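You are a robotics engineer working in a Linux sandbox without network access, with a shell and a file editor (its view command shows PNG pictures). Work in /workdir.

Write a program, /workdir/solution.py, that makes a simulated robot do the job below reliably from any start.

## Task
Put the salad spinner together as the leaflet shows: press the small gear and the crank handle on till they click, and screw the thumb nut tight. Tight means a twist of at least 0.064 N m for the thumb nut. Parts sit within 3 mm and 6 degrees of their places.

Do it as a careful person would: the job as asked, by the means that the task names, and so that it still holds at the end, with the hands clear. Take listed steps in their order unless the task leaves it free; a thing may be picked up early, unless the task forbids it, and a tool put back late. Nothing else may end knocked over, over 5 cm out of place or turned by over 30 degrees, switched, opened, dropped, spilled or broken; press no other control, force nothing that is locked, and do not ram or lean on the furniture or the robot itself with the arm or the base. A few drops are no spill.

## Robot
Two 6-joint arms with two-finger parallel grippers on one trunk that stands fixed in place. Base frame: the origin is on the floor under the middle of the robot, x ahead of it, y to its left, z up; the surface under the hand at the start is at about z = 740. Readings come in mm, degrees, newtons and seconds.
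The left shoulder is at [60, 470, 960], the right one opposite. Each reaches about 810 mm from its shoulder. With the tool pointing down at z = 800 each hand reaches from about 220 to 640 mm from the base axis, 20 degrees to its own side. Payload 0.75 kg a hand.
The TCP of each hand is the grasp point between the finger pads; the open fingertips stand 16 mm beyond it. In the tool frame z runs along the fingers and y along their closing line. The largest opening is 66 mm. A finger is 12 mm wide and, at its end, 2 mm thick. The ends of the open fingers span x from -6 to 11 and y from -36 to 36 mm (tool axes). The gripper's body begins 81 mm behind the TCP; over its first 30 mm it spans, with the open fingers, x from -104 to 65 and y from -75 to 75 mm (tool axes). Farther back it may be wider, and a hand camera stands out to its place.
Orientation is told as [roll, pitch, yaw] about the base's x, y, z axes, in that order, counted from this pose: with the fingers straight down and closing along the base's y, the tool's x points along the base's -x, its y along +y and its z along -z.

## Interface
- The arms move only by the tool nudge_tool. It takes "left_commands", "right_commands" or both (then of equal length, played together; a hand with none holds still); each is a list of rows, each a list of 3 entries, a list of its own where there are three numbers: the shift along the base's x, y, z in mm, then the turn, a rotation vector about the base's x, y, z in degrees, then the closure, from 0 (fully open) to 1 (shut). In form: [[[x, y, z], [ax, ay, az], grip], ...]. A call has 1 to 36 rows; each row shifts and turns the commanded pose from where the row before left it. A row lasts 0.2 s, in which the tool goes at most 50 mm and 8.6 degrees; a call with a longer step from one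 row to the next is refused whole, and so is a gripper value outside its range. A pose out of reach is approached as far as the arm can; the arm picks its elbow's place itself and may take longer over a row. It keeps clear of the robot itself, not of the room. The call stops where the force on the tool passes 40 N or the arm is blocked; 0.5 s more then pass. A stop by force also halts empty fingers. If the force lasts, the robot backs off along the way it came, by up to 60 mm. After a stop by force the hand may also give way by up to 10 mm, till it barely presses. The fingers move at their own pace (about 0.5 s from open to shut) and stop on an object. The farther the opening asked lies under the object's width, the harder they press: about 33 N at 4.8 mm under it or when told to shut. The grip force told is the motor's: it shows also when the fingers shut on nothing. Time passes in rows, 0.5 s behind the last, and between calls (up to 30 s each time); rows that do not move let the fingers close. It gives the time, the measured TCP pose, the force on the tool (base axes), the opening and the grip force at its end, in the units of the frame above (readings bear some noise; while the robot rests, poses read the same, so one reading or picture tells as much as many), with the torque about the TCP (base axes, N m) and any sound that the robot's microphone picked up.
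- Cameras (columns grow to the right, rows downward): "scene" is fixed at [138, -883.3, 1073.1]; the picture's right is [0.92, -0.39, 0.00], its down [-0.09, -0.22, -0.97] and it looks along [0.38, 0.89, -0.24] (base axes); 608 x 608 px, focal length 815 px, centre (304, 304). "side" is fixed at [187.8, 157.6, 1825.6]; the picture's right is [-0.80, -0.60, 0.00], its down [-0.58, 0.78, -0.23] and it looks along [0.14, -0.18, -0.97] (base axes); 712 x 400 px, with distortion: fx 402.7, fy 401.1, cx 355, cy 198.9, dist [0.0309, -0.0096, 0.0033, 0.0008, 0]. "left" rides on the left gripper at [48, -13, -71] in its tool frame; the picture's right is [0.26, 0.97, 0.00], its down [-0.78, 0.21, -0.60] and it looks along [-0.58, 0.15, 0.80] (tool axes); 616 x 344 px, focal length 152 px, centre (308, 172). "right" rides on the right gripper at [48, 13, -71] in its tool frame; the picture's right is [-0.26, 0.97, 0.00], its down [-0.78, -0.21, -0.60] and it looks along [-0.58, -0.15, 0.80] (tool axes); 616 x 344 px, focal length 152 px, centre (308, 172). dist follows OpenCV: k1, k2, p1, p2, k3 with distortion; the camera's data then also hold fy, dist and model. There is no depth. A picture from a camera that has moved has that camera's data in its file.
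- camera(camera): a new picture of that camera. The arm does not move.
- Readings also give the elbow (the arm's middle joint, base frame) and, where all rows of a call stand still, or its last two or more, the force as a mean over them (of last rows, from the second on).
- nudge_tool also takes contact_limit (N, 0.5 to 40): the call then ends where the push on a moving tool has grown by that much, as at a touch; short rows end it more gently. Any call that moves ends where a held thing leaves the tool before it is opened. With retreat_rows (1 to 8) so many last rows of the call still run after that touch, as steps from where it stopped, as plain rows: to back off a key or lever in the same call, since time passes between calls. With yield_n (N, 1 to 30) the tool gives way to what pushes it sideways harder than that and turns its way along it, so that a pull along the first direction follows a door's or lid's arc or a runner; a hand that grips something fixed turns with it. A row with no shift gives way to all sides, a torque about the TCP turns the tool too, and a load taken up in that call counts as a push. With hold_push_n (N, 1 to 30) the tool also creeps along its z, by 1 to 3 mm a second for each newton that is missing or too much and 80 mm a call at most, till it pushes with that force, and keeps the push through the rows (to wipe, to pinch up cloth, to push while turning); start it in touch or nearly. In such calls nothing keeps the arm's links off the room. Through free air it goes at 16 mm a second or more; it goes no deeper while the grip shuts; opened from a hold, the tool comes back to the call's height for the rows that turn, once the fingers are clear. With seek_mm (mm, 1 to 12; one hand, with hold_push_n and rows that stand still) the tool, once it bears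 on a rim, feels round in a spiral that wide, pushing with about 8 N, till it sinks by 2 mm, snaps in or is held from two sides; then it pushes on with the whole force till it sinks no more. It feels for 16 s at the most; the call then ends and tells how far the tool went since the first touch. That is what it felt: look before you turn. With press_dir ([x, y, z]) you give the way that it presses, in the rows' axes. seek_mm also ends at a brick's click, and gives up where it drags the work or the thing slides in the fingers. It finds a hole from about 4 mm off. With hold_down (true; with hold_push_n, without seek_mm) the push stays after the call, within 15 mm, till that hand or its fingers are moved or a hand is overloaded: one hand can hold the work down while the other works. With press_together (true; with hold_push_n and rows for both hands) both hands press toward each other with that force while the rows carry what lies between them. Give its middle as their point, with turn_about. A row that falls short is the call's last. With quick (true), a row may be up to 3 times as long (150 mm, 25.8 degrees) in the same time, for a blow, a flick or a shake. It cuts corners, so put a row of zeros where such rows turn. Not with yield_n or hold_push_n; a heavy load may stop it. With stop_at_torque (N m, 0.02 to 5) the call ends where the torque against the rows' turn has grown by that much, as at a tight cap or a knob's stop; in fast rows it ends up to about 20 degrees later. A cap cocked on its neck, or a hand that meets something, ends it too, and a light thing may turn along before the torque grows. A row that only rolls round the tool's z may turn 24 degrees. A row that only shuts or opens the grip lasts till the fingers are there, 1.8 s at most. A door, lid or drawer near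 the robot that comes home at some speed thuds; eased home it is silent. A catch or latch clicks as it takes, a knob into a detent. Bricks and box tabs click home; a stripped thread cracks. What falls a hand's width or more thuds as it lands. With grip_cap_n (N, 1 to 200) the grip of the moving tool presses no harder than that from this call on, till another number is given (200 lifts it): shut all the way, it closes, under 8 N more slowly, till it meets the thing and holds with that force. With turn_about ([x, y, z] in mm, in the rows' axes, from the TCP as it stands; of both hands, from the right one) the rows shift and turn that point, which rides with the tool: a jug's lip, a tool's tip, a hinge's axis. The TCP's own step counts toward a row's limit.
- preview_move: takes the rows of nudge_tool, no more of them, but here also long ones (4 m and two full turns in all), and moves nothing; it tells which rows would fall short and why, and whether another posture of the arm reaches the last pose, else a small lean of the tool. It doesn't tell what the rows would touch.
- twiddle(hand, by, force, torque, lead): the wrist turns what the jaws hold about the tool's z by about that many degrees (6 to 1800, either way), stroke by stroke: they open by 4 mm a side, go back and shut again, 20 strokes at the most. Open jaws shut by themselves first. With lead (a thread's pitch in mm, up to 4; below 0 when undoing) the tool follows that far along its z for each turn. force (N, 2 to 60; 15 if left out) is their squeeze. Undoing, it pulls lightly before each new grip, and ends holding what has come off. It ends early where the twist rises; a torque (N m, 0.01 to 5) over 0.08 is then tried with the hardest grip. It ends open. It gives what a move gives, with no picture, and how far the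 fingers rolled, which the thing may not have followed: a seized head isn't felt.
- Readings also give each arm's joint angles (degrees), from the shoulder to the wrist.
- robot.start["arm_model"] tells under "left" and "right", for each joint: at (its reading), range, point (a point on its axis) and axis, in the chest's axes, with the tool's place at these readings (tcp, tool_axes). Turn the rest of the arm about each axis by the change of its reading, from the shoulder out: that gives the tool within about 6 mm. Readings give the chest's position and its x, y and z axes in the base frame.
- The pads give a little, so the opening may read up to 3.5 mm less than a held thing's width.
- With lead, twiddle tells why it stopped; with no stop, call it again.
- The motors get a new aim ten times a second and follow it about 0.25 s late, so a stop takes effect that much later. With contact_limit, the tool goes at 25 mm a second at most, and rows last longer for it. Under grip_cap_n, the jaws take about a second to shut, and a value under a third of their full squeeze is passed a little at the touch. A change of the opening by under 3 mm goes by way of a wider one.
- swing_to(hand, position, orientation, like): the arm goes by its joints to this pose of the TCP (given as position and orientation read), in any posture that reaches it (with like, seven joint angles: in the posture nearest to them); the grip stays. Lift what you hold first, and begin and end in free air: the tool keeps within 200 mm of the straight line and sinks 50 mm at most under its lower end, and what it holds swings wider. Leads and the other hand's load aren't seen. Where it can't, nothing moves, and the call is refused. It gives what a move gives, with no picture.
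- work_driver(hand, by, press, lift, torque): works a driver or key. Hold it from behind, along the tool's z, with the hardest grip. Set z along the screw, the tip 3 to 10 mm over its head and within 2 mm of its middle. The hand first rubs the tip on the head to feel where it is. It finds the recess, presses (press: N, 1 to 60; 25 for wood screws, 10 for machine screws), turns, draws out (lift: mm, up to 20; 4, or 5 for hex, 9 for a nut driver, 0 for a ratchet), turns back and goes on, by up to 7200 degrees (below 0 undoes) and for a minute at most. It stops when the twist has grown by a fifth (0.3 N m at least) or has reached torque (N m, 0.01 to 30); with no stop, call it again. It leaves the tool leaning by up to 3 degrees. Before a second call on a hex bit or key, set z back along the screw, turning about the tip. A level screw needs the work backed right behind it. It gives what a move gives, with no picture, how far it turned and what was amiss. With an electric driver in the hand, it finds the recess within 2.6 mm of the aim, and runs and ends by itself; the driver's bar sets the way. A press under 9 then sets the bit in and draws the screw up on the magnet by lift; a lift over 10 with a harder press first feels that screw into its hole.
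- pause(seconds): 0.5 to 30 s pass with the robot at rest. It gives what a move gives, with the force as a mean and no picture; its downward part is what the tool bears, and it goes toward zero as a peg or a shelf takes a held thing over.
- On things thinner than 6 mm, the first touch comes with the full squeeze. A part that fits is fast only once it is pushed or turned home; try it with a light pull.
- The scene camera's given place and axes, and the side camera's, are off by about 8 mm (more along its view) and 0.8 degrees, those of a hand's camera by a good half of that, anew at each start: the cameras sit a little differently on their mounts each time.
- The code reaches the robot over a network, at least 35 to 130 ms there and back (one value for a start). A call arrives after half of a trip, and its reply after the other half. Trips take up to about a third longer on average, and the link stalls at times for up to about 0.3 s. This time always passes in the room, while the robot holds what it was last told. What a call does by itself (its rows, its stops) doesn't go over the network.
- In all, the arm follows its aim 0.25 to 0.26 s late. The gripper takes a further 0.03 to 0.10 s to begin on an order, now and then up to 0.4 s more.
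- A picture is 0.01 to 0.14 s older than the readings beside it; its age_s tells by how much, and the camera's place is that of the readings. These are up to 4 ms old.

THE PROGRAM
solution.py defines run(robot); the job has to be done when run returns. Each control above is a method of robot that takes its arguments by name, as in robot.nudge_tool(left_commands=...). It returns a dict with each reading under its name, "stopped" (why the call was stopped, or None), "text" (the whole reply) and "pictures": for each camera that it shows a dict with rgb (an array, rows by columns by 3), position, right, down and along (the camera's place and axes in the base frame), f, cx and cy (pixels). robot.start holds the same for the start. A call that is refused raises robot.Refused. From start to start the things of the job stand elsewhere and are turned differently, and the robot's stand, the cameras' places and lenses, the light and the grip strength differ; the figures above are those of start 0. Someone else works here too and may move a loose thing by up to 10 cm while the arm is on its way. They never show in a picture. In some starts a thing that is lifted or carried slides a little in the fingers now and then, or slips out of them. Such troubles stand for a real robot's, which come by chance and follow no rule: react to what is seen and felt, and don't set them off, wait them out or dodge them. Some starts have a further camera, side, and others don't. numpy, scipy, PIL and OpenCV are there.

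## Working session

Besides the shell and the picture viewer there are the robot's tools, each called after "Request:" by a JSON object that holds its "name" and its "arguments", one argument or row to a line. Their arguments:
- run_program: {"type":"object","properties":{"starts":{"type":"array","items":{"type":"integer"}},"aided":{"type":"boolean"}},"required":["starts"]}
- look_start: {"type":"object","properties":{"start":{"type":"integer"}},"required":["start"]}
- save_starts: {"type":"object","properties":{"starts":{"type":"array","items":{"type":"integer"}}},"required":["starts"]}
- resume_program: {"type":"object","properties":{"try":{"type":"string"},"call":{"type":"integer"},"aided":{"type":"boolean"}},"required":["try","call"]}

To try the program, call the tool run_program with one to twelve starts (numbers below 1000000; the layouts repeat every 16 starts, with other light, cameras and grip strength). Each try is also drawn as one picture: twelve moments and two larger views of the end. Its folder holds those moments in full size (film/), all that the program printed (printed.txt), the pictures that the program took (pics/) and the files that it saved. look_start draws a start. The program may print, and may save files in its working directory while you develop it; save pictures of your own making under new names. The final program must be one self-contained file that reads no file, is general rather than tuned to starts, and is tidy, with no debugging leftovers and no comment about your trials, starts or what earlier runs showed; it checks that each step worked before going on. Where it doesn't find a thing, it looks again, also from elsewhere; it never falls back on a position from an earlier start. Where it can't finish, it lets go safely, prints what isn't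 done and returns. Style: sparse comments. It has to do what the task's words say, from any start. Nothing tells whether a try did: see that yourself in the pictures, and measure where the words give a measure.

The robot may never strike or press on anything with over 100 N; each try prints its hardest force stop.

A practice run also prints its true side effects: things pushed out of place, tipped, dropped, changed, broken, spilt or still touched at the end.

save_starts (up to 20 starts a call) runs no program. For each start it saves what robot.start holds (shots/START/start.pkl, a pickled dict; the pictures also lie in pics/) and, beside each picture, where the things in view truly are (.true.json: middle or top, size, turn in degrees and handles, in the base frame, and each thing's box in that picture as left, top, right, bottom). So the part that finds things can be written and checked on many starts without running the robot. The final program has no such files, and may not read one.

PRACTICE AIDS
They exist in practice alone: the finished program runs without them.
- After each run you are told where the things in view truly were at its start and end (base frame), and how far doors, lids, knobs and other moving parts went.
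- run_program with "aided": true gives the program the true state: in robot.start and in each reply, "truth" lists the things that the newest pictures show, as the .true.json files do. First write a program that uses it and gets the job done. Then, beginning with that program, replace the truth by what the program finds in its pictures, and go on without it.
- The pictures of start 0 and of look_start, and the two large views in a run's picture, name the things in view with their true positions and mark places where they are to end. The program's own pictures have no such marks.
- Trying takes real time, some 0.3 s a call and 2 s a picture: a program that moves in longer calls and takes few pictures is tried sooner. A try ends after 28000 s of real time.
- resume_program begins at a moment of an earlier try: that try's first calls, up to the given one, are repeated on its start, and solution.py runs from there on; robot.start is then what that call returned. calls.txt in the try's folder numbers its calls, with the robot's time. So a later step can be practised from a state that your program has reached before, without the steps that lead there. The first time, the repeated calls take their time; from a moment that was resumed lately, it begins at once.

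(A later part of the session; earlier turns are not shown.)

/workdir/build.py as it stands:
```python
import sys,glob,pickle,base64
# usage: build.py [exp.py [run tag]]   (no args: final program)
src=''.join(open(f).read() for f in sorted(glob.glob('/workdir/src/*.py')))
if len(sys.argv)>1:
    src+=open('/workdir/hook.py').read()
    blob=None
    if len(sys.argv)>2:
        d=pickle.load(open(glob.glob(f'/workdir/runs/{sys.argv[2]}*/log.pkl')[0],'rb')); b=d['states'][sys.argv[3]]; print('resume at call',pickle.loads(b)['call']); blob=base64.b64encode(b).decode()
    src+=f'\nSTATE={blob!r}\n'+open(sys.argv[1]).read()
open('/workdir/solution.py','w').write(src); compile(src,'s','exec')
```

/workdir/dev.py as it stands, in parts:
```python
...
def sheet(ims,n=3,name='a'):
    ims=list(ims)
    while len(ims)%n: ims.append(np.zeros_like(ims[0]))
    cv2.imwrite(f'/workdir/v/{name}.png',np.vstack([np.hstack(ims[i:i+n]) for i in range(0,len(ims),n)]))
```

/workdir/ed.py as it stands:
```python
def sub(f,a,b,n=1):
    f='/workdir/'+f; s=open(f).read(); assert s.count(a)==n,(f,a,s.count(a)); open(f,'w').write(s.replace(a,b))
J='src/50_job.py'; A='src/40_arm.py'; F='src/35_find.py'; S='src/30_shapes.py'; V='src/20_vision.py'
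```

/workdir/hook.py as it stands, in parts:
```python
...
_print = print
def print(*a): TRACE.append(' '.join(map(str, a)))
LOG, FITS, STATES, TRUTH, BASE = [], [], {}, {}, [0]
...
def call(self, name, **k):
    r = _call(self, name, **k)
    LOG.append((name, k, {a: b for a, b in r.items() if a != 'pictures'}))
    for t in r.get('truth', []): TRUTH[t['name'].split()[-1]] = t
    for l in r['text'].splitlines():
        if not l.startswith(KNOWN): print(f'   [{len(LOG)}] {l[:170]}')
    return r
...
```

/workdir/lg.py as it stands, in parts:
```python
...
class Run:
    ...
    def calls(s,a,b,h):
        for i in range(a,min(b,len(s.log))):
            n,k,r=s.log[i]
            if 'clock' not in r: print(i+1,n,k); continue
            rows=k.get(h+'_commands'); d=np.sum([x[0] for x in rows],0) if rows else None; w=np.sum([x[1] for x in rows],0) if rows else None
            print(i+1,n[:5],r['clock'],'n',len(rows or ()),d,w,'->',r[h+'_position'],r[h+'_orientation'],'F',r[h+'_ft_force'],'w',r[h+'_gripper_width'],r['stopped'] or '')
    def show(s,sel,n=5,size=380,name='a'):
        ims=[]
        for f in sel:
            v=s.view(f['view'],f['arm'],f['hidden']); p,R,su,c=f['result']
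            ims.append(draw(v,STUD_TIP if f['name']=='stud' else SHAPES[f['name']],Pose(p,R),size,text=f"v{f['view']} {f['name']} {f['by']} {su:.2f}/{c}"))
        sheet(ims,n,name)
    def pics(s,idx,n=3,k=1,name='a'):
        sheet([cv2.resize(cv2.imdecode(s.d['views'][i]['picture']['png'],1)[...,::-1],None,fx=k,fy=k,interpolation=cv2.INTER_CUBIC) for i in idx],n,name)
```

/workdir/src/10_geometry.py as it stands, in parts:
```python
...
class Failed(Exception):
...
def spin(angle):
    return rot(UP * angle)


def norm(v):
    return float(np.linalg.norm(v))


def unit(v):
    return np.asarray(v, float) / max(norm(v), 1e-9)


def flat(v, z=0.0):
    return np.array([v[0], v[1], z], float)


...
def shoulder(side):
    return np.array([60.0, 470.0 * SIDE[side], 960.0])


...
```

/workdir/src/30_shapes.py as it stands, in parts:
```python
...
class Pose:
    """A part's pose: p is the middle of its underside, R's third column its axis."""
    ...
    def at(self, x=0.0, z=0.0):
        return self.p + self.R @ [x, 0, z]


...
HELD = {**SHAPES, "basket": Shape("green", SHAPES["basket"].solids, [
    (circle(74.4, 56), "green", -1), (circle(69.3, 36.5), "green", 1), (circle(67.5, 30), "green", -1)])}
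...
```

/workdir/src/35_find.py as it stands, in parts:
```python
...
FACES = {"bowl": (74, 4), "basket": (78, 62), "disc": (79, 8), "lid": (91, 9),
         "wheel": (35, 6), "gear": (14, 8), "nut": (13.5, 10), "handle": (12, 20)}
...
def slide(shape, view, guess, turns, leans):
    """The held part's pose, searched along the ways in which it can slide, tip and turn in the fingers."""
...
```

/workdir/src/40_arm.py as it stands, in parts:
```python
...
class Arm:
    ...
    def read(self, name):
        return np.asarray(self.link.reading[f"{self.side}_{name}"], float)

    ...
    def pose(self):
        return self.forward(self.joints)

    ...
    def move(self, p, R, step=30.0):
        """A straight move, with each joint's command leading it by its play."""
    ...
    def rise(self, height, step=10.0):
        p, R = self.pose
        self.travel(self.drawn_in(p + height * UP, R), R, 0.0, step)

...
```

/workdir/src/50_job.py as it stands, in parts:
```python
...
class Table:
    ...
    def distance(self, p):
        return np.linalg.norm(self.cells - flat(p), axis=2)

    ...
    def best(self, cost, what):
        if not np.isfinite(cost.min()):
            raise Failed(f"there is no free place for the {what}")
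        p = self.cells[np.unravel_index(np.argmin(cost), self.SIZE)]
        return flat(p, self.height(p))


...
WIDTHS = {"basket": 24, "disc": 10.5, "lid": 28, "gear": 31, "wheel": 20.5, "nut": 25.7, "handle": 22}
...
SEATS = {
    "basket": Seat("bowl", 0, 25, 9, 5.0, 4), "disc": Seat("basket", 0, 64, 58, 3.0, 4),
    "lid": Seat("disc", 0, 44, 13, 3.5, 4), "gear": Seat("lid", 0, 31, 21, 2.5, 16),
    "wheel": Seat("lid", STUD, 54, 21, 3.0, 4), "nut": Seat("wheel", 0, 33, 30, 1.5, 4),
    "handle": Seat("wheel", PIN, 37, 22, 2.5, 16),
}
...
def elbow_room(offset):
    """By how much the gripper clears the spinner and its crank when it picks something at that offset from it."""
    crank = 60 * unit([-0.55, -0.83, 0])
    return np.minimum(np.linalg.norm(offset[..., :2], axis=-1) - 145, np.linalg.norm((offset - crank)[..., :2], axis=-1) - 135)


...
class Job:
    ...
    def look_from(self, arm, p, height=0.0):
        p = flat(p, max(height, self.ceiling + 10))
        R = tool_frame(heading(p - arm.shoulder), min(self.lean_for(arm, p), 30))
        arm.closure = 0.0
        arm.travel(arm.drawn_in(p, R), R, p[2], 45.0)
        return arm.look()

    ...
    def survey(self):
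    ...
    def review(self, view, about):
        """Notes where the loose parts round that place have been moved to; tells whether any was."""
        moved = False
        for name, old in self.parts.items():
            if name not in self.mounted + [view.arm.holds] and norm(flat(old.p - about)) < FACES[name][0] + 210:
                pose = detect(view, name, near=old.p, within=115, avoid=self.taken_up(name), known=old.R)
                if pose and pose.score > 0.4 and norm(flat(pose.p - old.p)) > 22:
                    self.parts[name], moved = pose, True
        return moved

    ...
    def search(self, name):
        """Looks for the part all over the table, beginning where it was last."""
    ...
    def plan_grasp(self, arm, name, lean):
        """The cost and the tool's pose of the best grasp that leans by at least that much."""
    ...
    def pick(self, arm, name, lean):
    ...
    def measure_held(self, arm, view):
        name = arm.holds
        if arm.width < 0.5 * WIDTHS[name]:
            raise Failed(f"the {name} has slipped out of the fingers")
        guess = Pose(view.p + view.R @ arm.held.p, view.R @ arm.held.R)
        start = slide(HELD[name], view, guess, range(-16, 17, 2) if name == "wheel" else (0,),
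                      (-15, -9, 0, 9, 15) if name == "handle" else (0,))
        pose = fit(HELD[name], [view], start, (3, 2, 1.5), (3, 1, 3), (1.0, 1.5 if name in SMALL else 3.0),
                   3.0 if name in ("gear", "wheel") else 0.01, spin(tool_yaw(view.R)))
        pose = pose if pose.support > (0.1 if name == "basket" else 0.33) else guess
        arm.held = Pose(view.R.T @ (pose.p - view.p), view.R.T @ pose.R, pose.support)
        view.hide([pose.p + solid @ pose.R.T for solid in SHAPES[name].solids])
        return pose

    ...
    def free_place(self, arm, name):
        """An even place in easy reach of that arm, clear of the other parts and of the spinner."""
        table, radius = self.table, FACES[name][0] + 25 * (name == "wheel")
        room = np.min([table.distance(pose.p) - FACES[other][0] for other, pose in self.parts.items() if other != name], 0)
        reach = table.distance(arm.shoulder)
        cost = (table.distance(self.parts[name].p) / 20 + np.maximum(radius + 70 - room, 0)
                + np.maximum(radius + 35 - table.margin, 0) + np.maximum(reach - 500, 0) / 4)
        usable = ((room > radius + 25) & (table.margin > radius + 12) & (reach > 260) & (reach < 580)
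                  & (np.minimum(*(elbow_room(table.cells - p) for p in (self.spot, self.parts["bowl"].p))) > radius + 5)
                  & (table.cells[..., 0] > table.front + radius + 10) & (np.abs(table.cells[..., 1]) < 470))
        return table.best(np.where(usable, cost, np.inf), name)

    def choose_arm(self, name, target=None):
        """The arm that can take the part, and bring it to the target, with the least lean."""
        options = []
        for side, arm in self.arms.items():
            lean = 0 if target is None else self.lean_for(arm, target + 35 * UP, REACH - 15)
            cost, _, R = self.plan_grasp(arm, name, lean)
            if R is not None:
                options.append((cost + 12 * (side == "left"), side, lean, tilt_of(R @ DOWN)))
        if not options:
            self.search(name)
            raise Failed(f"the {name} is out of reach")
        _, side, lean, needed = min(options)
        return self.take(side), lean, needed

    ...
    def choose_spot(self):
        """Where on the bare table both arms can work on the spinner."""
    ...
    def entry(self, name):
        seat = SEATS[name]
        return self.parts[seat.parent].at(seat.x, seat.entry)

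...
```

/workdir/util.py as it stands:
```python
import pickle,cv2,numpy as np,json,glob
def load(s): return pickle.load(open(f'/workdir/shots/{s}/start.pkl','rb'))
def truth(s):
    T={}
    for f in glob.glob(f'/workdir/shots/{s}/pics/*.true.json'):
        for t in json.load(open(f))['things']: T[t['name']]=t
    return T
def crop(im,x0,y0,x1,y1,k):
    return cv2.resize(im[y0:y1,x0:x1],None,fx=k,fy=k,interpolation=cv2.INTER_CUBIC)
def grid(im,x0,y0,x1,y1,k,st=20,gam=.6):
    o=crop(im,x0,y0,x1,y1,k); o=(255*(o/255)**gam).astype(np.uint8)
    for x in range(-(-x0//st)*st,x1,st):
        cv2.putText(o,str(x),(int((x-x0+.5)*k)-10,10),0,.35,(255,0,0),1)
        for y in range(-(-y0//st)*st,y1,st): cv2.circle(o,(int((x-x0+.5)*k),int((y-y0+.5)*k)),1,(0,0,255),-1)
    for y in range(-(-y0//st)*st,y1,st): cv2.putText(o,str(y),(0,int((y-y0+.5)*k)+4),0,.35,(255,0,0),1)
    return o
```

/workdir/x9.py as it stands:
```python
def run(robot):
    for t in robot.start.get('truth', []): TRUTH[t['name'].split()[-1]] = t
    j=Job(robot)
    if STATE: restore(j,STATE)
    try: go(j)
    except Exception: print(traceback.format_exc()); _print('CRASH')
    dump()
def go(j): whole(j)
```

```bash
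cd /workdir && python3 - <<'EOF'
from ed import *
sub(J,"norm(flat(pose.p - old.p)) > 22","norm(flat(pose.p - old.p)) > 35")
EOF
cat > x10.py <<'EOF'
exec_base = None
EOF
sed '$d' x9.py > x10.py; cat >> x10.py <<'EOF'
def go(j):
    j.survey(); out=[]
    rng=np.random.default_rng(int(j.link.reading['clock']*10))
    for name in ('handle','nut','gear','wheel'):
        for k in range(3):
            try:
                arm=j.choose_arm(name)[0]; j.pick(arm,name,0)
                h=rng.uniform(40,135); arm.rise(h-25,25.0)
                place=j.free_place(arm,name); d=unit(flat(place-arm.pose[0])+[1e-3,0,0])
                v=rng.uniform(3,25)
                arm.move(arm.pose[0]-d*v*2.5,arm.pose[1])
                rows=[[list(map(float,d*v)),[0,0,0],g] for g in (1,1,1-(WIDTHS[name]+1)/66,0.3,0.3)]
                j.link.call('nudge_tool',**{arm.side+'_commands':rows}); arm.holds=None; arm.closure=0
                j.link.call('pause',seconds=2.0); before=j.parts[name].p
                j.look_from(arm,before,900.0)
                t=TRUTH[name]; out.append(f"{name} h{h:.0f} v{v*5:.0f} t{t.get('tilt')} d{norm(flat(t['centre']-before)):.0f} z{t['foot_top_z'][0]:.0f}")
                j.look_from(arm,np.array(t['centre']),870.0)
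                if t.get('tilt',0)>30 or t['foot_top_z'][0]>760 or t['foot_top_z'][0]<700: break
                j.search(name)
            except Failed as e: out.append(f'{name} {e}'); break
    _print('; '.join(out))
EOF
python3 build.py x10.py
```

```text
(no output)
```

Request:
{"name": "run_program", "arguments": {
  "starts": [20,24,27,35],
  "aided": true
}}

```text
start 20: the program ran to its end; ended at 271 s after 231 calls; force stops 0; side effects: none; picture: runs/035_start20/film.png
truly, at the start (base frame, mm): spinner bowl middle [420.0, -29.0, 783.0], turned 83.0 degrees; spinner basket middle [429.0, 288.0, 776.0], turned -89.0 degrees; drive disc middle [584.0, 187.0, 766.0], turned -89.0 degrees; spinner lid middle [552.0, -310.0, 771.0], turned -90.0 degrees; crank wheel middle [372.0, -429.0, 762.0], turned 149.0 degrees; small gear middle [306.0, -170.0, 747.0], turned -55.0 degrees; thumb nut middle [422.0, -301.0, 751.0], turned -22.0 degrees; crank handle middle [334.0, -263.0, 759.0], turned -91.0 degrees; grey parts tray middle [505.0, 240.0, 746.0], turned -89.0 degrees; black parts tray middle [490.0, -355.0, 746.0], turned -90.0 degrees
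truly, at the end (base frame, mm): spinner bowl middle [420.0, -29.0, 783.0], turned 83.0 degrees; spinner basket middle [429.0, 288.0, 776.0], turned -89.0 degrees; drive disc middle [584.0, 187.0, 766.0], turned -89.0 degrees; spinner lid middle [552.0, -310.0, 771.0], turned -90.0 degrees; crank wheel middle [347.0, -429.0, 768.0], turned 148.0 degrees; small gear middle [295.0, -152.0, 747.0], turned -55.0 degrees; thumb nut middle [357.0, -312.0, 751.0], turned -23.0 degrees; crank handle middle [355.0, -266.0, 755.0], turned -95.0 degrees; black parts tray middle [490.0, -355.0, 746.0], turned -90.0 degrees; green napkin middle [497.0, -686.0, 758.0]; grey parts tray middle [505.0, 240.0, 746.0], turned -89.0 degrees
handle h59 v82 t83 d21 z741; nut h133 v57 t0 d13 z744; nut h72 v32 t0 d5 z744; nut h81 v55 t0 d9 z744; gear h120 v79 t0 d13 z740; gear h75 v20 t0 d5 z740; gear h43 v17 t0 d7 z740; wheel h49 v52 t0 d16 z744; wheel h133 v29 t0 d13 z744; wheel h42 v119 t7 d23 z742
[]

start 24: the program ran to its end; ended at 289 s after 225 calls; force stops 0; side effects: sp wheel is still touched; picture: runs/035_start24/film.png
truly, at the start (base frame, mm): spinner bowl middle [522.0, -18.0, 783.0], turned -84.0 degrees; spinner basket middle [434.0, 330.0, 776.0], turned -91.0 degrees; drive disc middle [585.0, 223.0, 766.0], turned -91.0 degrees; spinner lid middle [540.0, -243.0, 771.0], turned -86.0 degrees; crank wheel middle [370.0, -371.0, 762.0], turned -131.0 degrees; small gear middle [370.0, 37.0, 747.0], turned 30.0 degrees; thumb nut middle [547.0, -378.0, 751.0], turned -62.0 degrees; crank handle middle [477.0, -377.0, 759.0], turned -174.0 degrees; black parts tray middle [481.0, -291.0, 746.0], turned -86.0 degrees; grey parts tray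 middle [508.0, 279.0, 746.0], turned -91.0 degrees
truly, at the end (base frame, mm): spinner bowl middle [522.0, -18.0, 783.0], turned -84.0 degrees; spinner basket middle [434.0, 330.0, 776.0], turned -91.0 degrees; drive disc middle [585.0, 223.0, 766.0], turned -91.0 degrees; spinner lid middle [540.0, -243.0, 771.0], turned -86.0 degrees; crank wheel middle [368.0, -372.0, 809.0], turned -131.0 degrees; small gear middle [331.0, 20.0, 747.0], turned 32.0 degrees; thumb nut middle [571.0, -395.0, 751.0], turned -64.0 degrees; crank handle middle [501.0, -399.0, 759.0], turned -175.0 degrees; black parts tray middle [481.0, -291.0, 746.0], turned -86.0 degrees; green napkin middle [497.0, -636.0, 758.0]; grey parts tray middle [508.0, 279.0, 746.0], turned -91.0 degrees
handle h105 v93 t0 d16 z744; handle h94 v69 t0 d13 z744; handle h133 v105 t0 d19 z744; nut h51 v73 t0 d16 z744; nut h92 v60 t0 d11 z744; nut h67 v41 t0 d19 z744; gear h104 v76 t0 d9 z740; gear h48 v115 t0 d27 z740; gear h118 v32 t0 d2 z740; wheel there is no free place for the wheel
[]

start 27: the program ran to its end; ended at 332 s after 253 calls; force stops 1, the hardest at 40 N; side effects: none; picture: runs/035_start27/film.png
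truly, at the start (base frame, mm): spinner bowl middle [343.0, -57.0, 783.0], turned -102.0 degrees; spinner basket middle [352.0, 271.0, 776.0], turned -88.0 degrees; drive disc middle [509.0, 172.0, 766.0], turned -88.0 degrees; spinner lid middle [501.0, -305.0, 771.0], turned -93.0 degrees; crank wheel middle [324.0, -265.0, 762.0], turned -66.0 degrees; small gear middle [552.0, 4.0, 747.0], turned 43.0 degrees; thumb nut middle [491.0, -523.0, 747.0], turned 169.0 degrees; crank handle middle [523.0, -93.0, 755.0], turned -150.0 degrees; black parts tray middle [436.0, -347.0, 746.0], turned -93.0 degrees; grey parts tray middle [429.0, 224.0, 746.0], turned -88.0 degrees; green napkin middle [447.0, -686.0, 758.0]
truly, at the end (base frame, mm): spinner bowl middle [343.0, -57.0, 783.0], turned -102.0 degrees; spinner basket middle [352.0, 271.0, 776.0], turned -88.0 degrees; drive disc middle [509.0, 172.0, 766.0], turned -88.0 degrees; spinner lid middle [501.0, -305.0, 771.0], turned -93.0 degrees; crank wheel middle [338.0, -240.0, 766.0], turned -44.0 degrees; small gear middle [510.0, -20.0, 747.0], turned 37.0 degrees; thumb nut middle [510.0, -553.0, 747.0], turned 168.0 degrees; crank handle middle [519.0, -73.0, 751.0], turned 156.0 degrees; black parts tray middle [436.0, -347.0, 746.0], turned -93.0 degrees; grey parts tray middle [429.0, 224.0, 746.0], turned -88.0 degrees
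handle h40 v118 t0 d9 z740; handle h92 v103 t83 d29 z733; nut h112 v76 t0 d8 z740; nut h96 v71 t0 d13 z740; nut h85 v83 t0 d13 z740; gear h129 v116 t0 d25 z740; gear h127 v113 t0 d20 z740; gear h61 v46 t0 d10 z740; wheel h126 v43 t0 d3 z744; wheel h62 v115 t0 d13 z744; wheel h59 v33 t6 d13 z741
[]

start 35: the program ran to its end; ended at 303 s after 245 calls; force stops 0; side effects: none; picture: runs/035_start35/film.png
truly, at the start (base frame, mm): spinner bowl middle [445.0, 73.0, 783.0], turned -105.0 degrees; spinner basket middle [426.0, 444.0, 776.0], turned -98.0 degrees; drive disc middle [562.0, 318.0, 766.0], turned -98.0 degrees; spinner lid middle [552.0, -160.0, 771.0], turned -90.0 degrees; crank wheel middle [377.0, -290.0, 762.0], turned 84.0 degrees; small gear middle [423.0, -117.0, 751.0], turned 126.0 degrees; thumb nut middle [516.0, -333.0, 751.0], turned -117.0 degrees; crank handle middle [560.0, -287.0, 759.0], turned 79.0 degrees; black parts tray middle [490.0, -205.0, 746.0], turned -90.0 degrees; green napkin middle [497.0, -536.0, 758.0]
truly, at the end (base frame, mm): spinner bowl middle [445.0, 73.0, 783.0], turned -105.0 degrees; spinner basket middle [426.0, 444.0, 776.0], turned -98.0 degrees; drive disc middle [562.0, 318.0, 766.0], turned -98.0 degrees; spinner lid middle [552.0, -161.0, 771.0], turned -90.0 degrees; crank wheel middle [374.0, -257.0, 762.0], turned 86.0 degrees; small gear middle [420.0, -87.0, 751.0], turned 125.0 degrees; thumb nut middle [514.0, -303.0, 751.0], turned -116.0 degrees; crank handle middle [560.0, -286.0, 755.0], turned 100.0 degrees; black parts tray middle [490.0, -207.0, 746.0], turned -90.0 degrees; green napkin middle [497.0, -536.0, 758.0]; grey parts tray middle [493.0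, 384.0, 746.0], turned -98.0 degrees
handle h69 v65 t0 d17 z744; handle h69 v76 t83 d11 z741; nut h79 v57 t0 d13 z744; nut h43 v67 t0 d11 z744; nut h50 v29 t0 d13 z744; gear h59 v114 t0 d11 z744; gear h120 v79 t0 d11 z744; gear h41 v63 t0 d11 z744; wheel h79 v35 t0 d17 z744; wheel h77 v61 t0 d24 z744; wheel h73 v101 t0 d22 z744
[]
```

```bash
cd /workdir; grep -n -B6 -A4 "stopped" runs/035_start27/trace.txt | cut -c1-200; sed -n '/== 4 at/,/== 5 at/p' runs/034_start58/trace.txt | cut -c1-230; python3 -c "
from util import *
for j in load(0)['arm_model']['right']['joints'] if isinstance(load(0)['arm_model']['right'],dict) and 'joints' in load(0)['arm_model']['right'] else [load(0)['arm_model']['right']]: print(j if 'range' not in j else (j['at'],j['range']))"
```

```text
1- 21 survey: bowl(2.5,-2.8,2.7) basket(3.9,-2.7,2.1) disc(3.8,-3.6,0.2) lid(-1.7,-3.0,0.6) wheel(-1.1,-2.2,-0.7) gear(2.1,-4.9,1.8) nut(-3.7,-1.3,1.9) handle(1.2,-3.2,1.4) front 272 
2-    l[1.1,0.5,-0.8,-2.2,-0.9,-1.6] lens -3.2,-1.7,-0.4 0.1,-0.4,-0.5 r[-0.4,0.3,-0.3,-0.3,1.1,-2.6] lens 3.9,-0.2,-3.9 0.7,0.2,0.2
3- 30 pick: handle (522.5,-96.7,740.1 y-0 t0.0 s1.00/54) r lean4 q6 3 str585 w22.6 held 5.1,0.0,27.7 T(524,-92 z766 y-150 t1)
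4- 31 free_place: 492.0,-132.0,740.0
5:   [33] stopped in row 3 (right hand): the force on the tool passed its limit at 40 N (the readings are from after the stop); the commanded pose is now the measured one
6- 42 search: handle (512.6,-100.9,740.8 y-0 t0.1 s1.00/39) T(513,-97 z740 y-154 t0)
7- 50 pick: handle (512.5,-101.1,740.1 y-0 t0.1 s0.96/51) r lean3 q6 3 str579 w22.4 held 2.4,-0.0,27.1 T(514,-94 z768 y-154 t1)
8- 51 free_place: 492.0,-132.0,740.0
9- 68 pick: nut (488.7,-525.7,740.2 y-0 t0.0 s0.78/40) r lean0 q6 83 str433 w25.9 held 3.0,0.0,19.0 T(492,-523 z764 y169 t0)
== 4 at call 213 clock 259.5 pics 43 cpu 41 wall 412
 215 inspect: lid (398.9,13.6,818.4 y-126 t0.1 s0.95/220) T(388,12 z820 y-126 t0)
 224 pick: gear (603.1,-337.2,743.1 y10 t0.0 s0.88/78) r lean10 q6 76 str552 w31.1 held 4.3,-0.0,18.6 T(591,-341 z771 y129 t0)
Trouble: the gear sits askew in the fingers.
 229 free_place: 544.0,-348.0,744.0
 239 push: 0.0 (545.8,-348.4,742.6 y80 t0.2) T(533,-352 z744 y-148 t1) F-1
 244 inspect: lid (399.2,14.2,818.7 y-126 t0.1 s0.94/235) T(388,12 z820 y-126 t0)
 252 pick: gear (545.5,-348.5,743.8 y3 t0.1 s0.89/70) r lean11 q6 -1 str470 w30.4 held 6.1,0.0,19.0 T(537,-351 z772 y-148 t1)
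 256 measure: gap 34.6 off 3.0,1.8 held 4.6,-0.4,22.6 s0.90 w30.4 (401.6,15.0,873.5 y43 t2.7) T(389,12 z877 y-107 t0) F2 on (398.8,13.2,818.0 y-126 t0.4 s0.89/135)
 259 measure: gap 16.9 off -1.2,-1.1 held 4.5,-0.5,22.8 s0.95 w30.4 (397.4,12.3,856.5 y45 t0.1) T(385,9 z858 y-106 t2) F-0 on (398.7,13.3,817.8 y-126 t0.3 s1.00/112)
 263 dip: (397.5,12.8,849.0 y45 t0.2) T(385,10 z851 y-106 t2) F1
 266 push: 0.0 (398.4,13.9,847.3 y45 t0.1) T(386,11 z850 y-106 t3) F2
 267 measure: gap 8.5 off -1.3,-1.0 held 4.9,-0.4,22.6 s0.94 w30.4 (398.1,13.6,847.3 y44 t2.6) T(386,11 z850 y-106 t3) F2 on (399.6,14.6,817.8 y-126 t0.3 s1.00/102)
 270 measure: gap 19.4 off 0.3,0.9 held 4.4,-0.5,22.9 s0.80 w30.4 (399.2,15.6,857.8 y45 t3.2) T(387,12 z860 y-105 t5) F-1 on (399.1,14.8,817.9 y-126 t0.5 s1.00/124)
 271 dip: (397.9,12.1,846.9 y45 t2.4) T(385,8 z849 y-105 t4) F4
 273 push: 0.0 (399.7,15.1,847.5 y45 t0.8) T(387,11 z850 y-106 t3) F3
 274 measure: gap 9.0 off -0.8,-1.5 held 4.9,-0.4,22.5 s0.96 w30.4 (399.3,14.8,847.8 y44 t1.8) T(387,11 z850 y-106 t3) F3 on (400.3,16.3,818.1 y-126 t0.3 s1.00/103)
 277 measure: gap 18.3 off 0.3,1.9 held 4.4,-0.5,22.9 s0.76 w30.4 (400.5,17.7,856.9 y45 t3.5) T(388,14 z859 y-106 t5) F-1 on (400.4,15.8,817.7 y-126 t0.4 s1.00/123)
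 279 dip: (400.7,15.7,845.5 y45 t2.8) T(388,12 z848 y-106 t4) F3
   [281] heard: snap
 283 push: 0.0 (402.0,17.1,837.5 y44 t0.5) T(390,14 z841 y-107 t0) F3
 288 seated: True (402.0,17.3,837.7 y14 t0.0 s0.93/65) rel 1.8,1.5,-1.0 T(390,14 z841 y-107 t0)
== 5 at call 288 clock 344.1 pics 56 cpu 46 wall 524
([50.95, 11.06, 0.0, 82.91, 0.06, 86.75, 50.61], [[-175.0, 175.0], [-104.0, 70.0], [0.0, 0.0], [2.0, 178.0], [-175.0, 175.0], [-105.0, 126.0], [-175.0, 175.0]])
```

```bash
cd /workdir && python3 - <<'EOF'
from lg import *
r=Run('035_start27'); r.calls(29,35,'right')
r=Run('034_start58')
sel=[f for f in r.fits if f['name']=='gear' and f['by']=='measure_held'][:4]
for f in sel: print(f['view'],f['result'][2:],f['result'][0],f['guess'][0])
r.show(sel,4,320)
r.pics([sel[0]['view']],1,2,'b')
EOF
```

```text
30 nudge 58.4 n 4 [ 4.47  2.74 47.25] [ 1.18 -1.35 -0.03] -> [525.1, -88.3, 796.5] [0.3, -5.2, 36.6] F [1.0, 1.6, -3.7] w 22.6 
31 nudge 59.2 n 1 [-3.71 -3.11 11.23] [-0.49  0.58  0.02] -> [524.9, -89.0, 813.7] [0.4, -5.5, 36.6] F [11.1, 9.4, -2.5] w 22.6 
32 nudge 60.7 n 4 [  9.25  19.55 -21.3 ] [-0.69  0.76  0.13] -> [540.8, -67.3, 836.1] [0.4, -7.7, 36.6] F [-16.4, -14.0, 6.3] w 22.6 
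33 nudge 61.9 n 5 [-79.3  -87.43   0.  ] [0 0 0] -> [507.8, -99.2, 765.0] [0.3, -1.3, 36.6] F [-8.8, -6.0, 1.6] w 21.7 stopped in row 3 (right hand): the force on the tool passed its limit at 40 N (the readings are from after the stop); the commanded pose is now the measured one
34 pause 64.4 n 0 None None -> [505.9, -98.5, 760.8] [0.1, -0.9, 36.6] F [-3.3, -2.0, 0.2] w 23.3 
35 nudge 66.0 n 5 [ -4.91  -4.95 162.11] [ 1.21 -1.34  0.18] -> [500.5, -102.9, 905.8] [0.1, -0.8, 36.8] F [0.7, 1.2, -3.8] w 65.9 
45 (0.208955223880597, 14) [404.51  17.17 868.47] [404.67  17.49 868.02]
46 (0.22058823529411764, 15) [ 550.11 -346.47  803.52] [ 549.22 -346.97  803.67]
49 (0.9014084507042254, 64) [401.7   14.93 873.61] [401.37  15.19 873.08]
50 (0.9452054794520548, 69) [397.07  12.23 855.66] [397.16  12.47 854.31]
```

View /workdir/v/a.png

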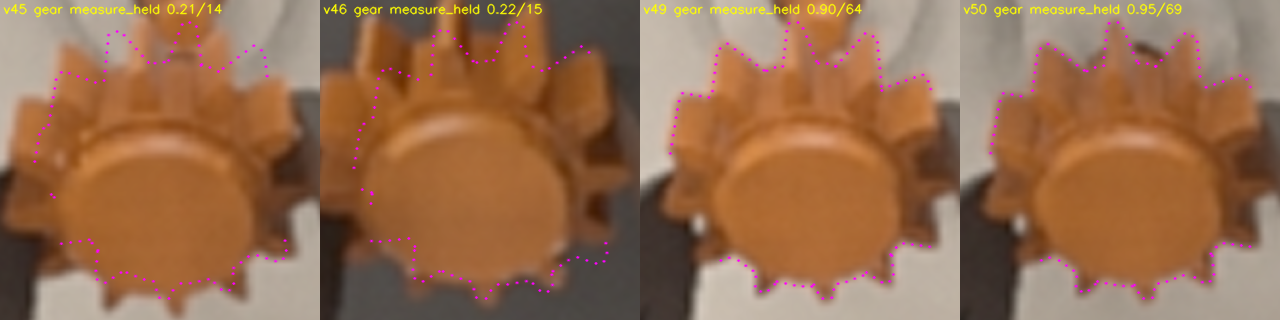

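```bash
cd /workdir && cat > e4.py <<'EOF'
from ed import *
sub(J,'''        start = slide(HELD[name], view, guess, range(-16, 17, 2) if name == "wheel" else (0,),
''','''        start = slide(HELD[name], view, guess, {"wheel": range(-16, 17, 2), "gear": range(-15, 15, 5)}.get(name, (0,)),
''')
s=open(J).read()
a=s.index('        table, radius = self.table, FACES[name][0] + 25'); b=s.index('    def choose_arm')
s=s[:a]+'''        table, radius = self.table, FACES[name][0]
        room = np.min([table.distance(pose.p) - FACES[other][0] for other, pose in self.parts.items() if other != name], 0)
        room -= radius + 20 * (name == "wheel")
        apart = np.minimum(*(elbow_room(table.cells - p) for p in (self.spot, self.parts["bowl"].p))) - radius
        reach, lack = table.distance(arm.shoulder), lambda have, want: np.maximum(want - have, 0)
        cost = (table.distance(self.parts[name].p) / 20 + lack(room, 70) + 30 * lack(room, 25) + 12 * lack(apart, 8)
                + lack(table.margin - radius, 35) + 30 * lack(table.margin - radius, 12) + lack(500, reach) / 4)
        usable = ((reach > 260) & (reach < 580) & (table.cells[..., 0] > table.front + radius + 10)
                  & (np.abs(table.cells[..., 1]) < 470))
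        return table.best(np.where(usable, cost, np.inf), name)

'''+s[b:]
open(J,'w').write(s)
EOF
python3 e4.py; python3 t23.py | grep -v "^   " ; python3 - <<'EOF'
from lg import *
ims=[]
for tag in ('035_start20','035_start27','035_start35'):
    r=Run(tag); k=0
    for i,v in enumerate(r.d['views']):
        t=v['truth'].get('handle',{})
        if t.get('tilt',0)>30 and k<2:
            k+=1; print(tag,i,t); ims.append(cv2.imdecode(v['picture']['png'],1)[...,::-1])
sheet(ims,2)
EOF
```

```text
0: bowl [516. -26.] -> [368.   0.] L562 R562 m136 | gear r2 c3->[ 328. -208.] | nut r0 c0->[ 416. -404.] | handle r0 c0->[ 564. -416.]
1: bowl [465.  35.] -> [368.   0.] L562 R562 m108 | nut r0 c0->[ 480. -456.]
2: bowl [555.  84.] -> [352.  40.] L520 R588 m96 | gear r0 c2->[ 372. -160.] | nut r0 c1->[ 316. -416.]
3: bowl [445.  73.] -> [412.  36.] L559 R616 m92 | gear r0 c0->[ 376. -172.]
4: bowl [420. -29.] -> [364. -12.] L570 R550 m100 | gear r0 c0->[ 488. -460.]
5: bowl [515. -15.] -> [392.   4.] L572 R579 m104 | gear r6 c7->[ 392. -212.] | nut r0 c0->[ 472. -408.]
6: bowl [438.  41.] -> [436.  24.] L583 R621 m132 | gear r0 c4->[ 420. -200.]
7: bowl [519. 132.] -> [376. 112.] L478 R662 m100 | gear l0 c0->[376. 340.]
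8: bowl [522. -18.] -> [412.   8.] L581 R594 m124 | gear r4 c5->[ 368. -200.]
9: bowl [465.  35.] -> [368.   0.] L562 R562 m108 | nut r0 c0->[ 344. -216.] | handle r0 c3->[ 360. -452.]
10: bowl [533.  48.] -> [372.  36.] L535 R594 m144 | nut r0 c0->[ 328. -456.]
11: bowl [343. -57.] -> [352. -24.] L574 R533 m96
12: bowl [576. -24.] -> [368.   0.] L562 R562 m106 | gear r0 c0->[ 392. -204.]
13: bowl [514. 110.] -> [352.  84.] L484 R626 m92 | gear r0 c7->[ 300. -364.]
14: bowl [486.  50.] -> [404.   8.] L576 R589 m116 | gear r0 c1->[ 436. -188.]
15: bowl [512.  53.] -> [368.   0.] L562 R562 m116 | nut r0 c0->[ 320. -468.]
035_start20 12 {'name': 'crank handle', 'centre': [355.0, -266.0, 755.0], 'size': [24.0, 24.0, 30.0], 'yaw': -95.0, 'tilt': 83, 'foot_top_z': [741.0, 770.0]}
035_start20 13 {'name': 'crank handle', 'centre': [355.0, -266.0, 755.0], 'size': [24.0, 24.0, 30.0], 'yaw': -95.0, 'tilt': 83, 'foot_top_z': [741.0, 770.0]}
035_start27 15 {'name': 'crank handle', 'centre': [519.0, -73.0, 751.0], 'size': [24.0, 24.0, 30.0], 'yaw': 156.0, 'tilt': 83, 'foot_top_z': [733.0, 769.0]}
035_start27 16 {'name': 'crank handle', 'centre': [519.0, -73.0, 751.0], 'size': [24.0, 24.0, 30.0], 'yaw': 156.0, 'tilt': 83, 'foot_top_z': [733.0, 769.0]}
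035_start35 15 {'name': 'crank handle', 'centre': [560.0, -284.0, 755.0], 'size': [24.0, 24.0, 30.0], 'yaw': 90.0, 'tilt': 83, 'foot_top_z': [741.0, 769.0]}
035_start35 16 {'name': 'crank handle', 'centre': [560.0, -284.0, 755.0], 'size': [24.0, 24.0, 30.0], 'yaw': 90.0, 'tilt': 83, 'foot_top_z': [741.0, 769.0]}
```

View /workdir/v/a.png

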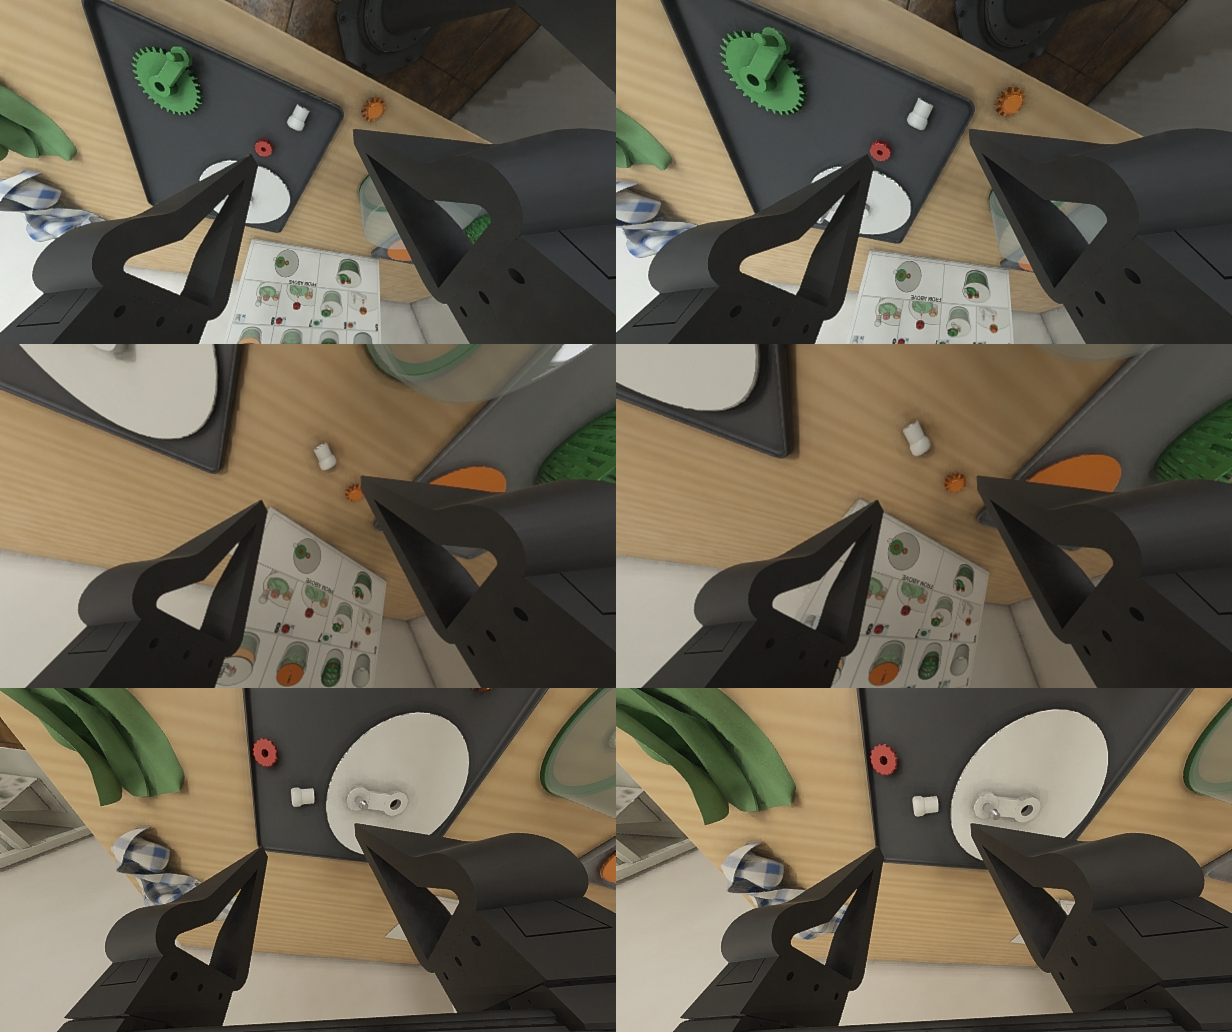

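```bash
cd /workdir && sed -n '1,16p' t23.py > t39.py && cat >> t39.py <<'EOF'
    j.spot=j.choose_spot(); j.parts['bowl'].p=j.spot
    for n in ('basket','disc'): seat=SEATS[n]; j.parts[n]=Pose(j.parts[seat.parent].at(seat.x,seat.home))
    def no(n): raise Failed('x')
    j.search=no; out=''
    for yaw in range(-180,180,15):
        j.parts['lid'].R=spin(yaw)
        try: arm,lean,need=j.choose_arm('lid',j.entry('lid')); c=j.plan_grasp(arm,'lid',lean)[0]; out+=f'{need:3.0f}'+('!' if c-need>15 else ' ')
        except Failed: out+='  X '
    print(f'{s:2d} d{norm(flat(j.parts["lid"].p-shoulder("right"))):.0f} s{norm(flat(j.spot-shoulder("right"))):.0f}',out)
EOF
python3 t39.py
```

```text
Traceback (most recent call last):
  File "/workdir/t39.py", line 23, in <module>
    try: arm,lean,need=j.choose_arm('lid',j.entry('lid')); c=j.plan_grasp(arm,'lid',lean)[0]; out+=f'{need:3.0f}'+('!' if c-need>15 else ' ')
                       ~~~~~~~~~~~~^^^^^^^^^^^^^^^^^^^^^^
  File "<string>", line 613, in choose_arm
  File "<string>", line 379, in take
  File "<string>", line 370, in park
  File "<string>", line 46, in pose
  File "<string>", line 41, in joints
  File "<string>", line 37, in read
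KeyError: 'left_orientation'
```

```bash
cd /workdir && sed -i 's/^    j.spot=j.choose_spot(); j.parts/    j.take=lambda side:j.arms[side]\n&/' t39.py && python3 t39.py
```

```text
 0 d486 s562   2   2   2   2   2   2   2   2   2   2   2   2   2   2   2   2   2   2   2   2   2   2   2   2 
 1 d513 s562   2   2   2   2   2   2   2   2   2   2   2   2   2   2   2   2   2   2   2   2   2   2   2   2 
 2 d582 s588   9   9   9   9   9   9   9   9   9   9   X   X   X   X   X   X   X   X   X   9   9   9   9   9 
 3 d582 s616  18  18  18  18  18  18  18  18  18  18   X   X   X   X   X   X   X   X   X  18  18  18  18  18 
 4 d517 s550   0   0   0   0   0   0   0   0   0   0   0   0   0   0   0   0   0   0   0   0   0   0   0   0 
 5 d535 s579   7   7   7   7   7   7   7   7   7   7   7   7   7   7   7   7   7   7   7   7   7   7   7   7 
 6 d617 s621  19  19  19  19  19  19  19  21   X   X   X   X   X   X   X   X   X   X   X   X  31  19  19  19 
 7 d618 s662  31  31  31  31  31  31  31  31  31   X   X   X   X   X   X   X   X   X   X   X   X  31  31  31 
 8 d531 s594  11  11  11  11  11  11  11  11  11  11  11  11  11  11  11  11  11  11  11  11  11  11  11  11 
 9 d503 s562   2   2   2   2   2   2   2   2   2   2   2   2   2   2   2   2   2   2   2   2   2   2   2   2 
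10 d556 s594  11  11  11  11  11  11  11  11  11  11  11  11  11   X   X   X  11  11  11  11  11  11  11  11 
11 d471 s533   0   0   0   0   0   0   0   0   0   0   0   0   0   0   0   0   0   0   0   0   0   0   0   0 
12 d546 s562   2   2   2   2   2   2   2   2   2   2   2   2   2   2   2   2   2   2   2   2   2   2   2   2 
13 d570 s626  20  20  20  20  20  20  20  20  20  20  20   X   X   X   X   X   X   X   X  20  20  20  20  20 
14 d596 s589  10  10  10  10  10  10  10  10  20   X   X   X   X   X   X   X   X   X   X  32  10  10  10  10 
15 d501 s562   2   2   2   2   2   2   2   2   2   2   2   2   2   2   2   2   2   2   2   2   2   2   2   2 
```

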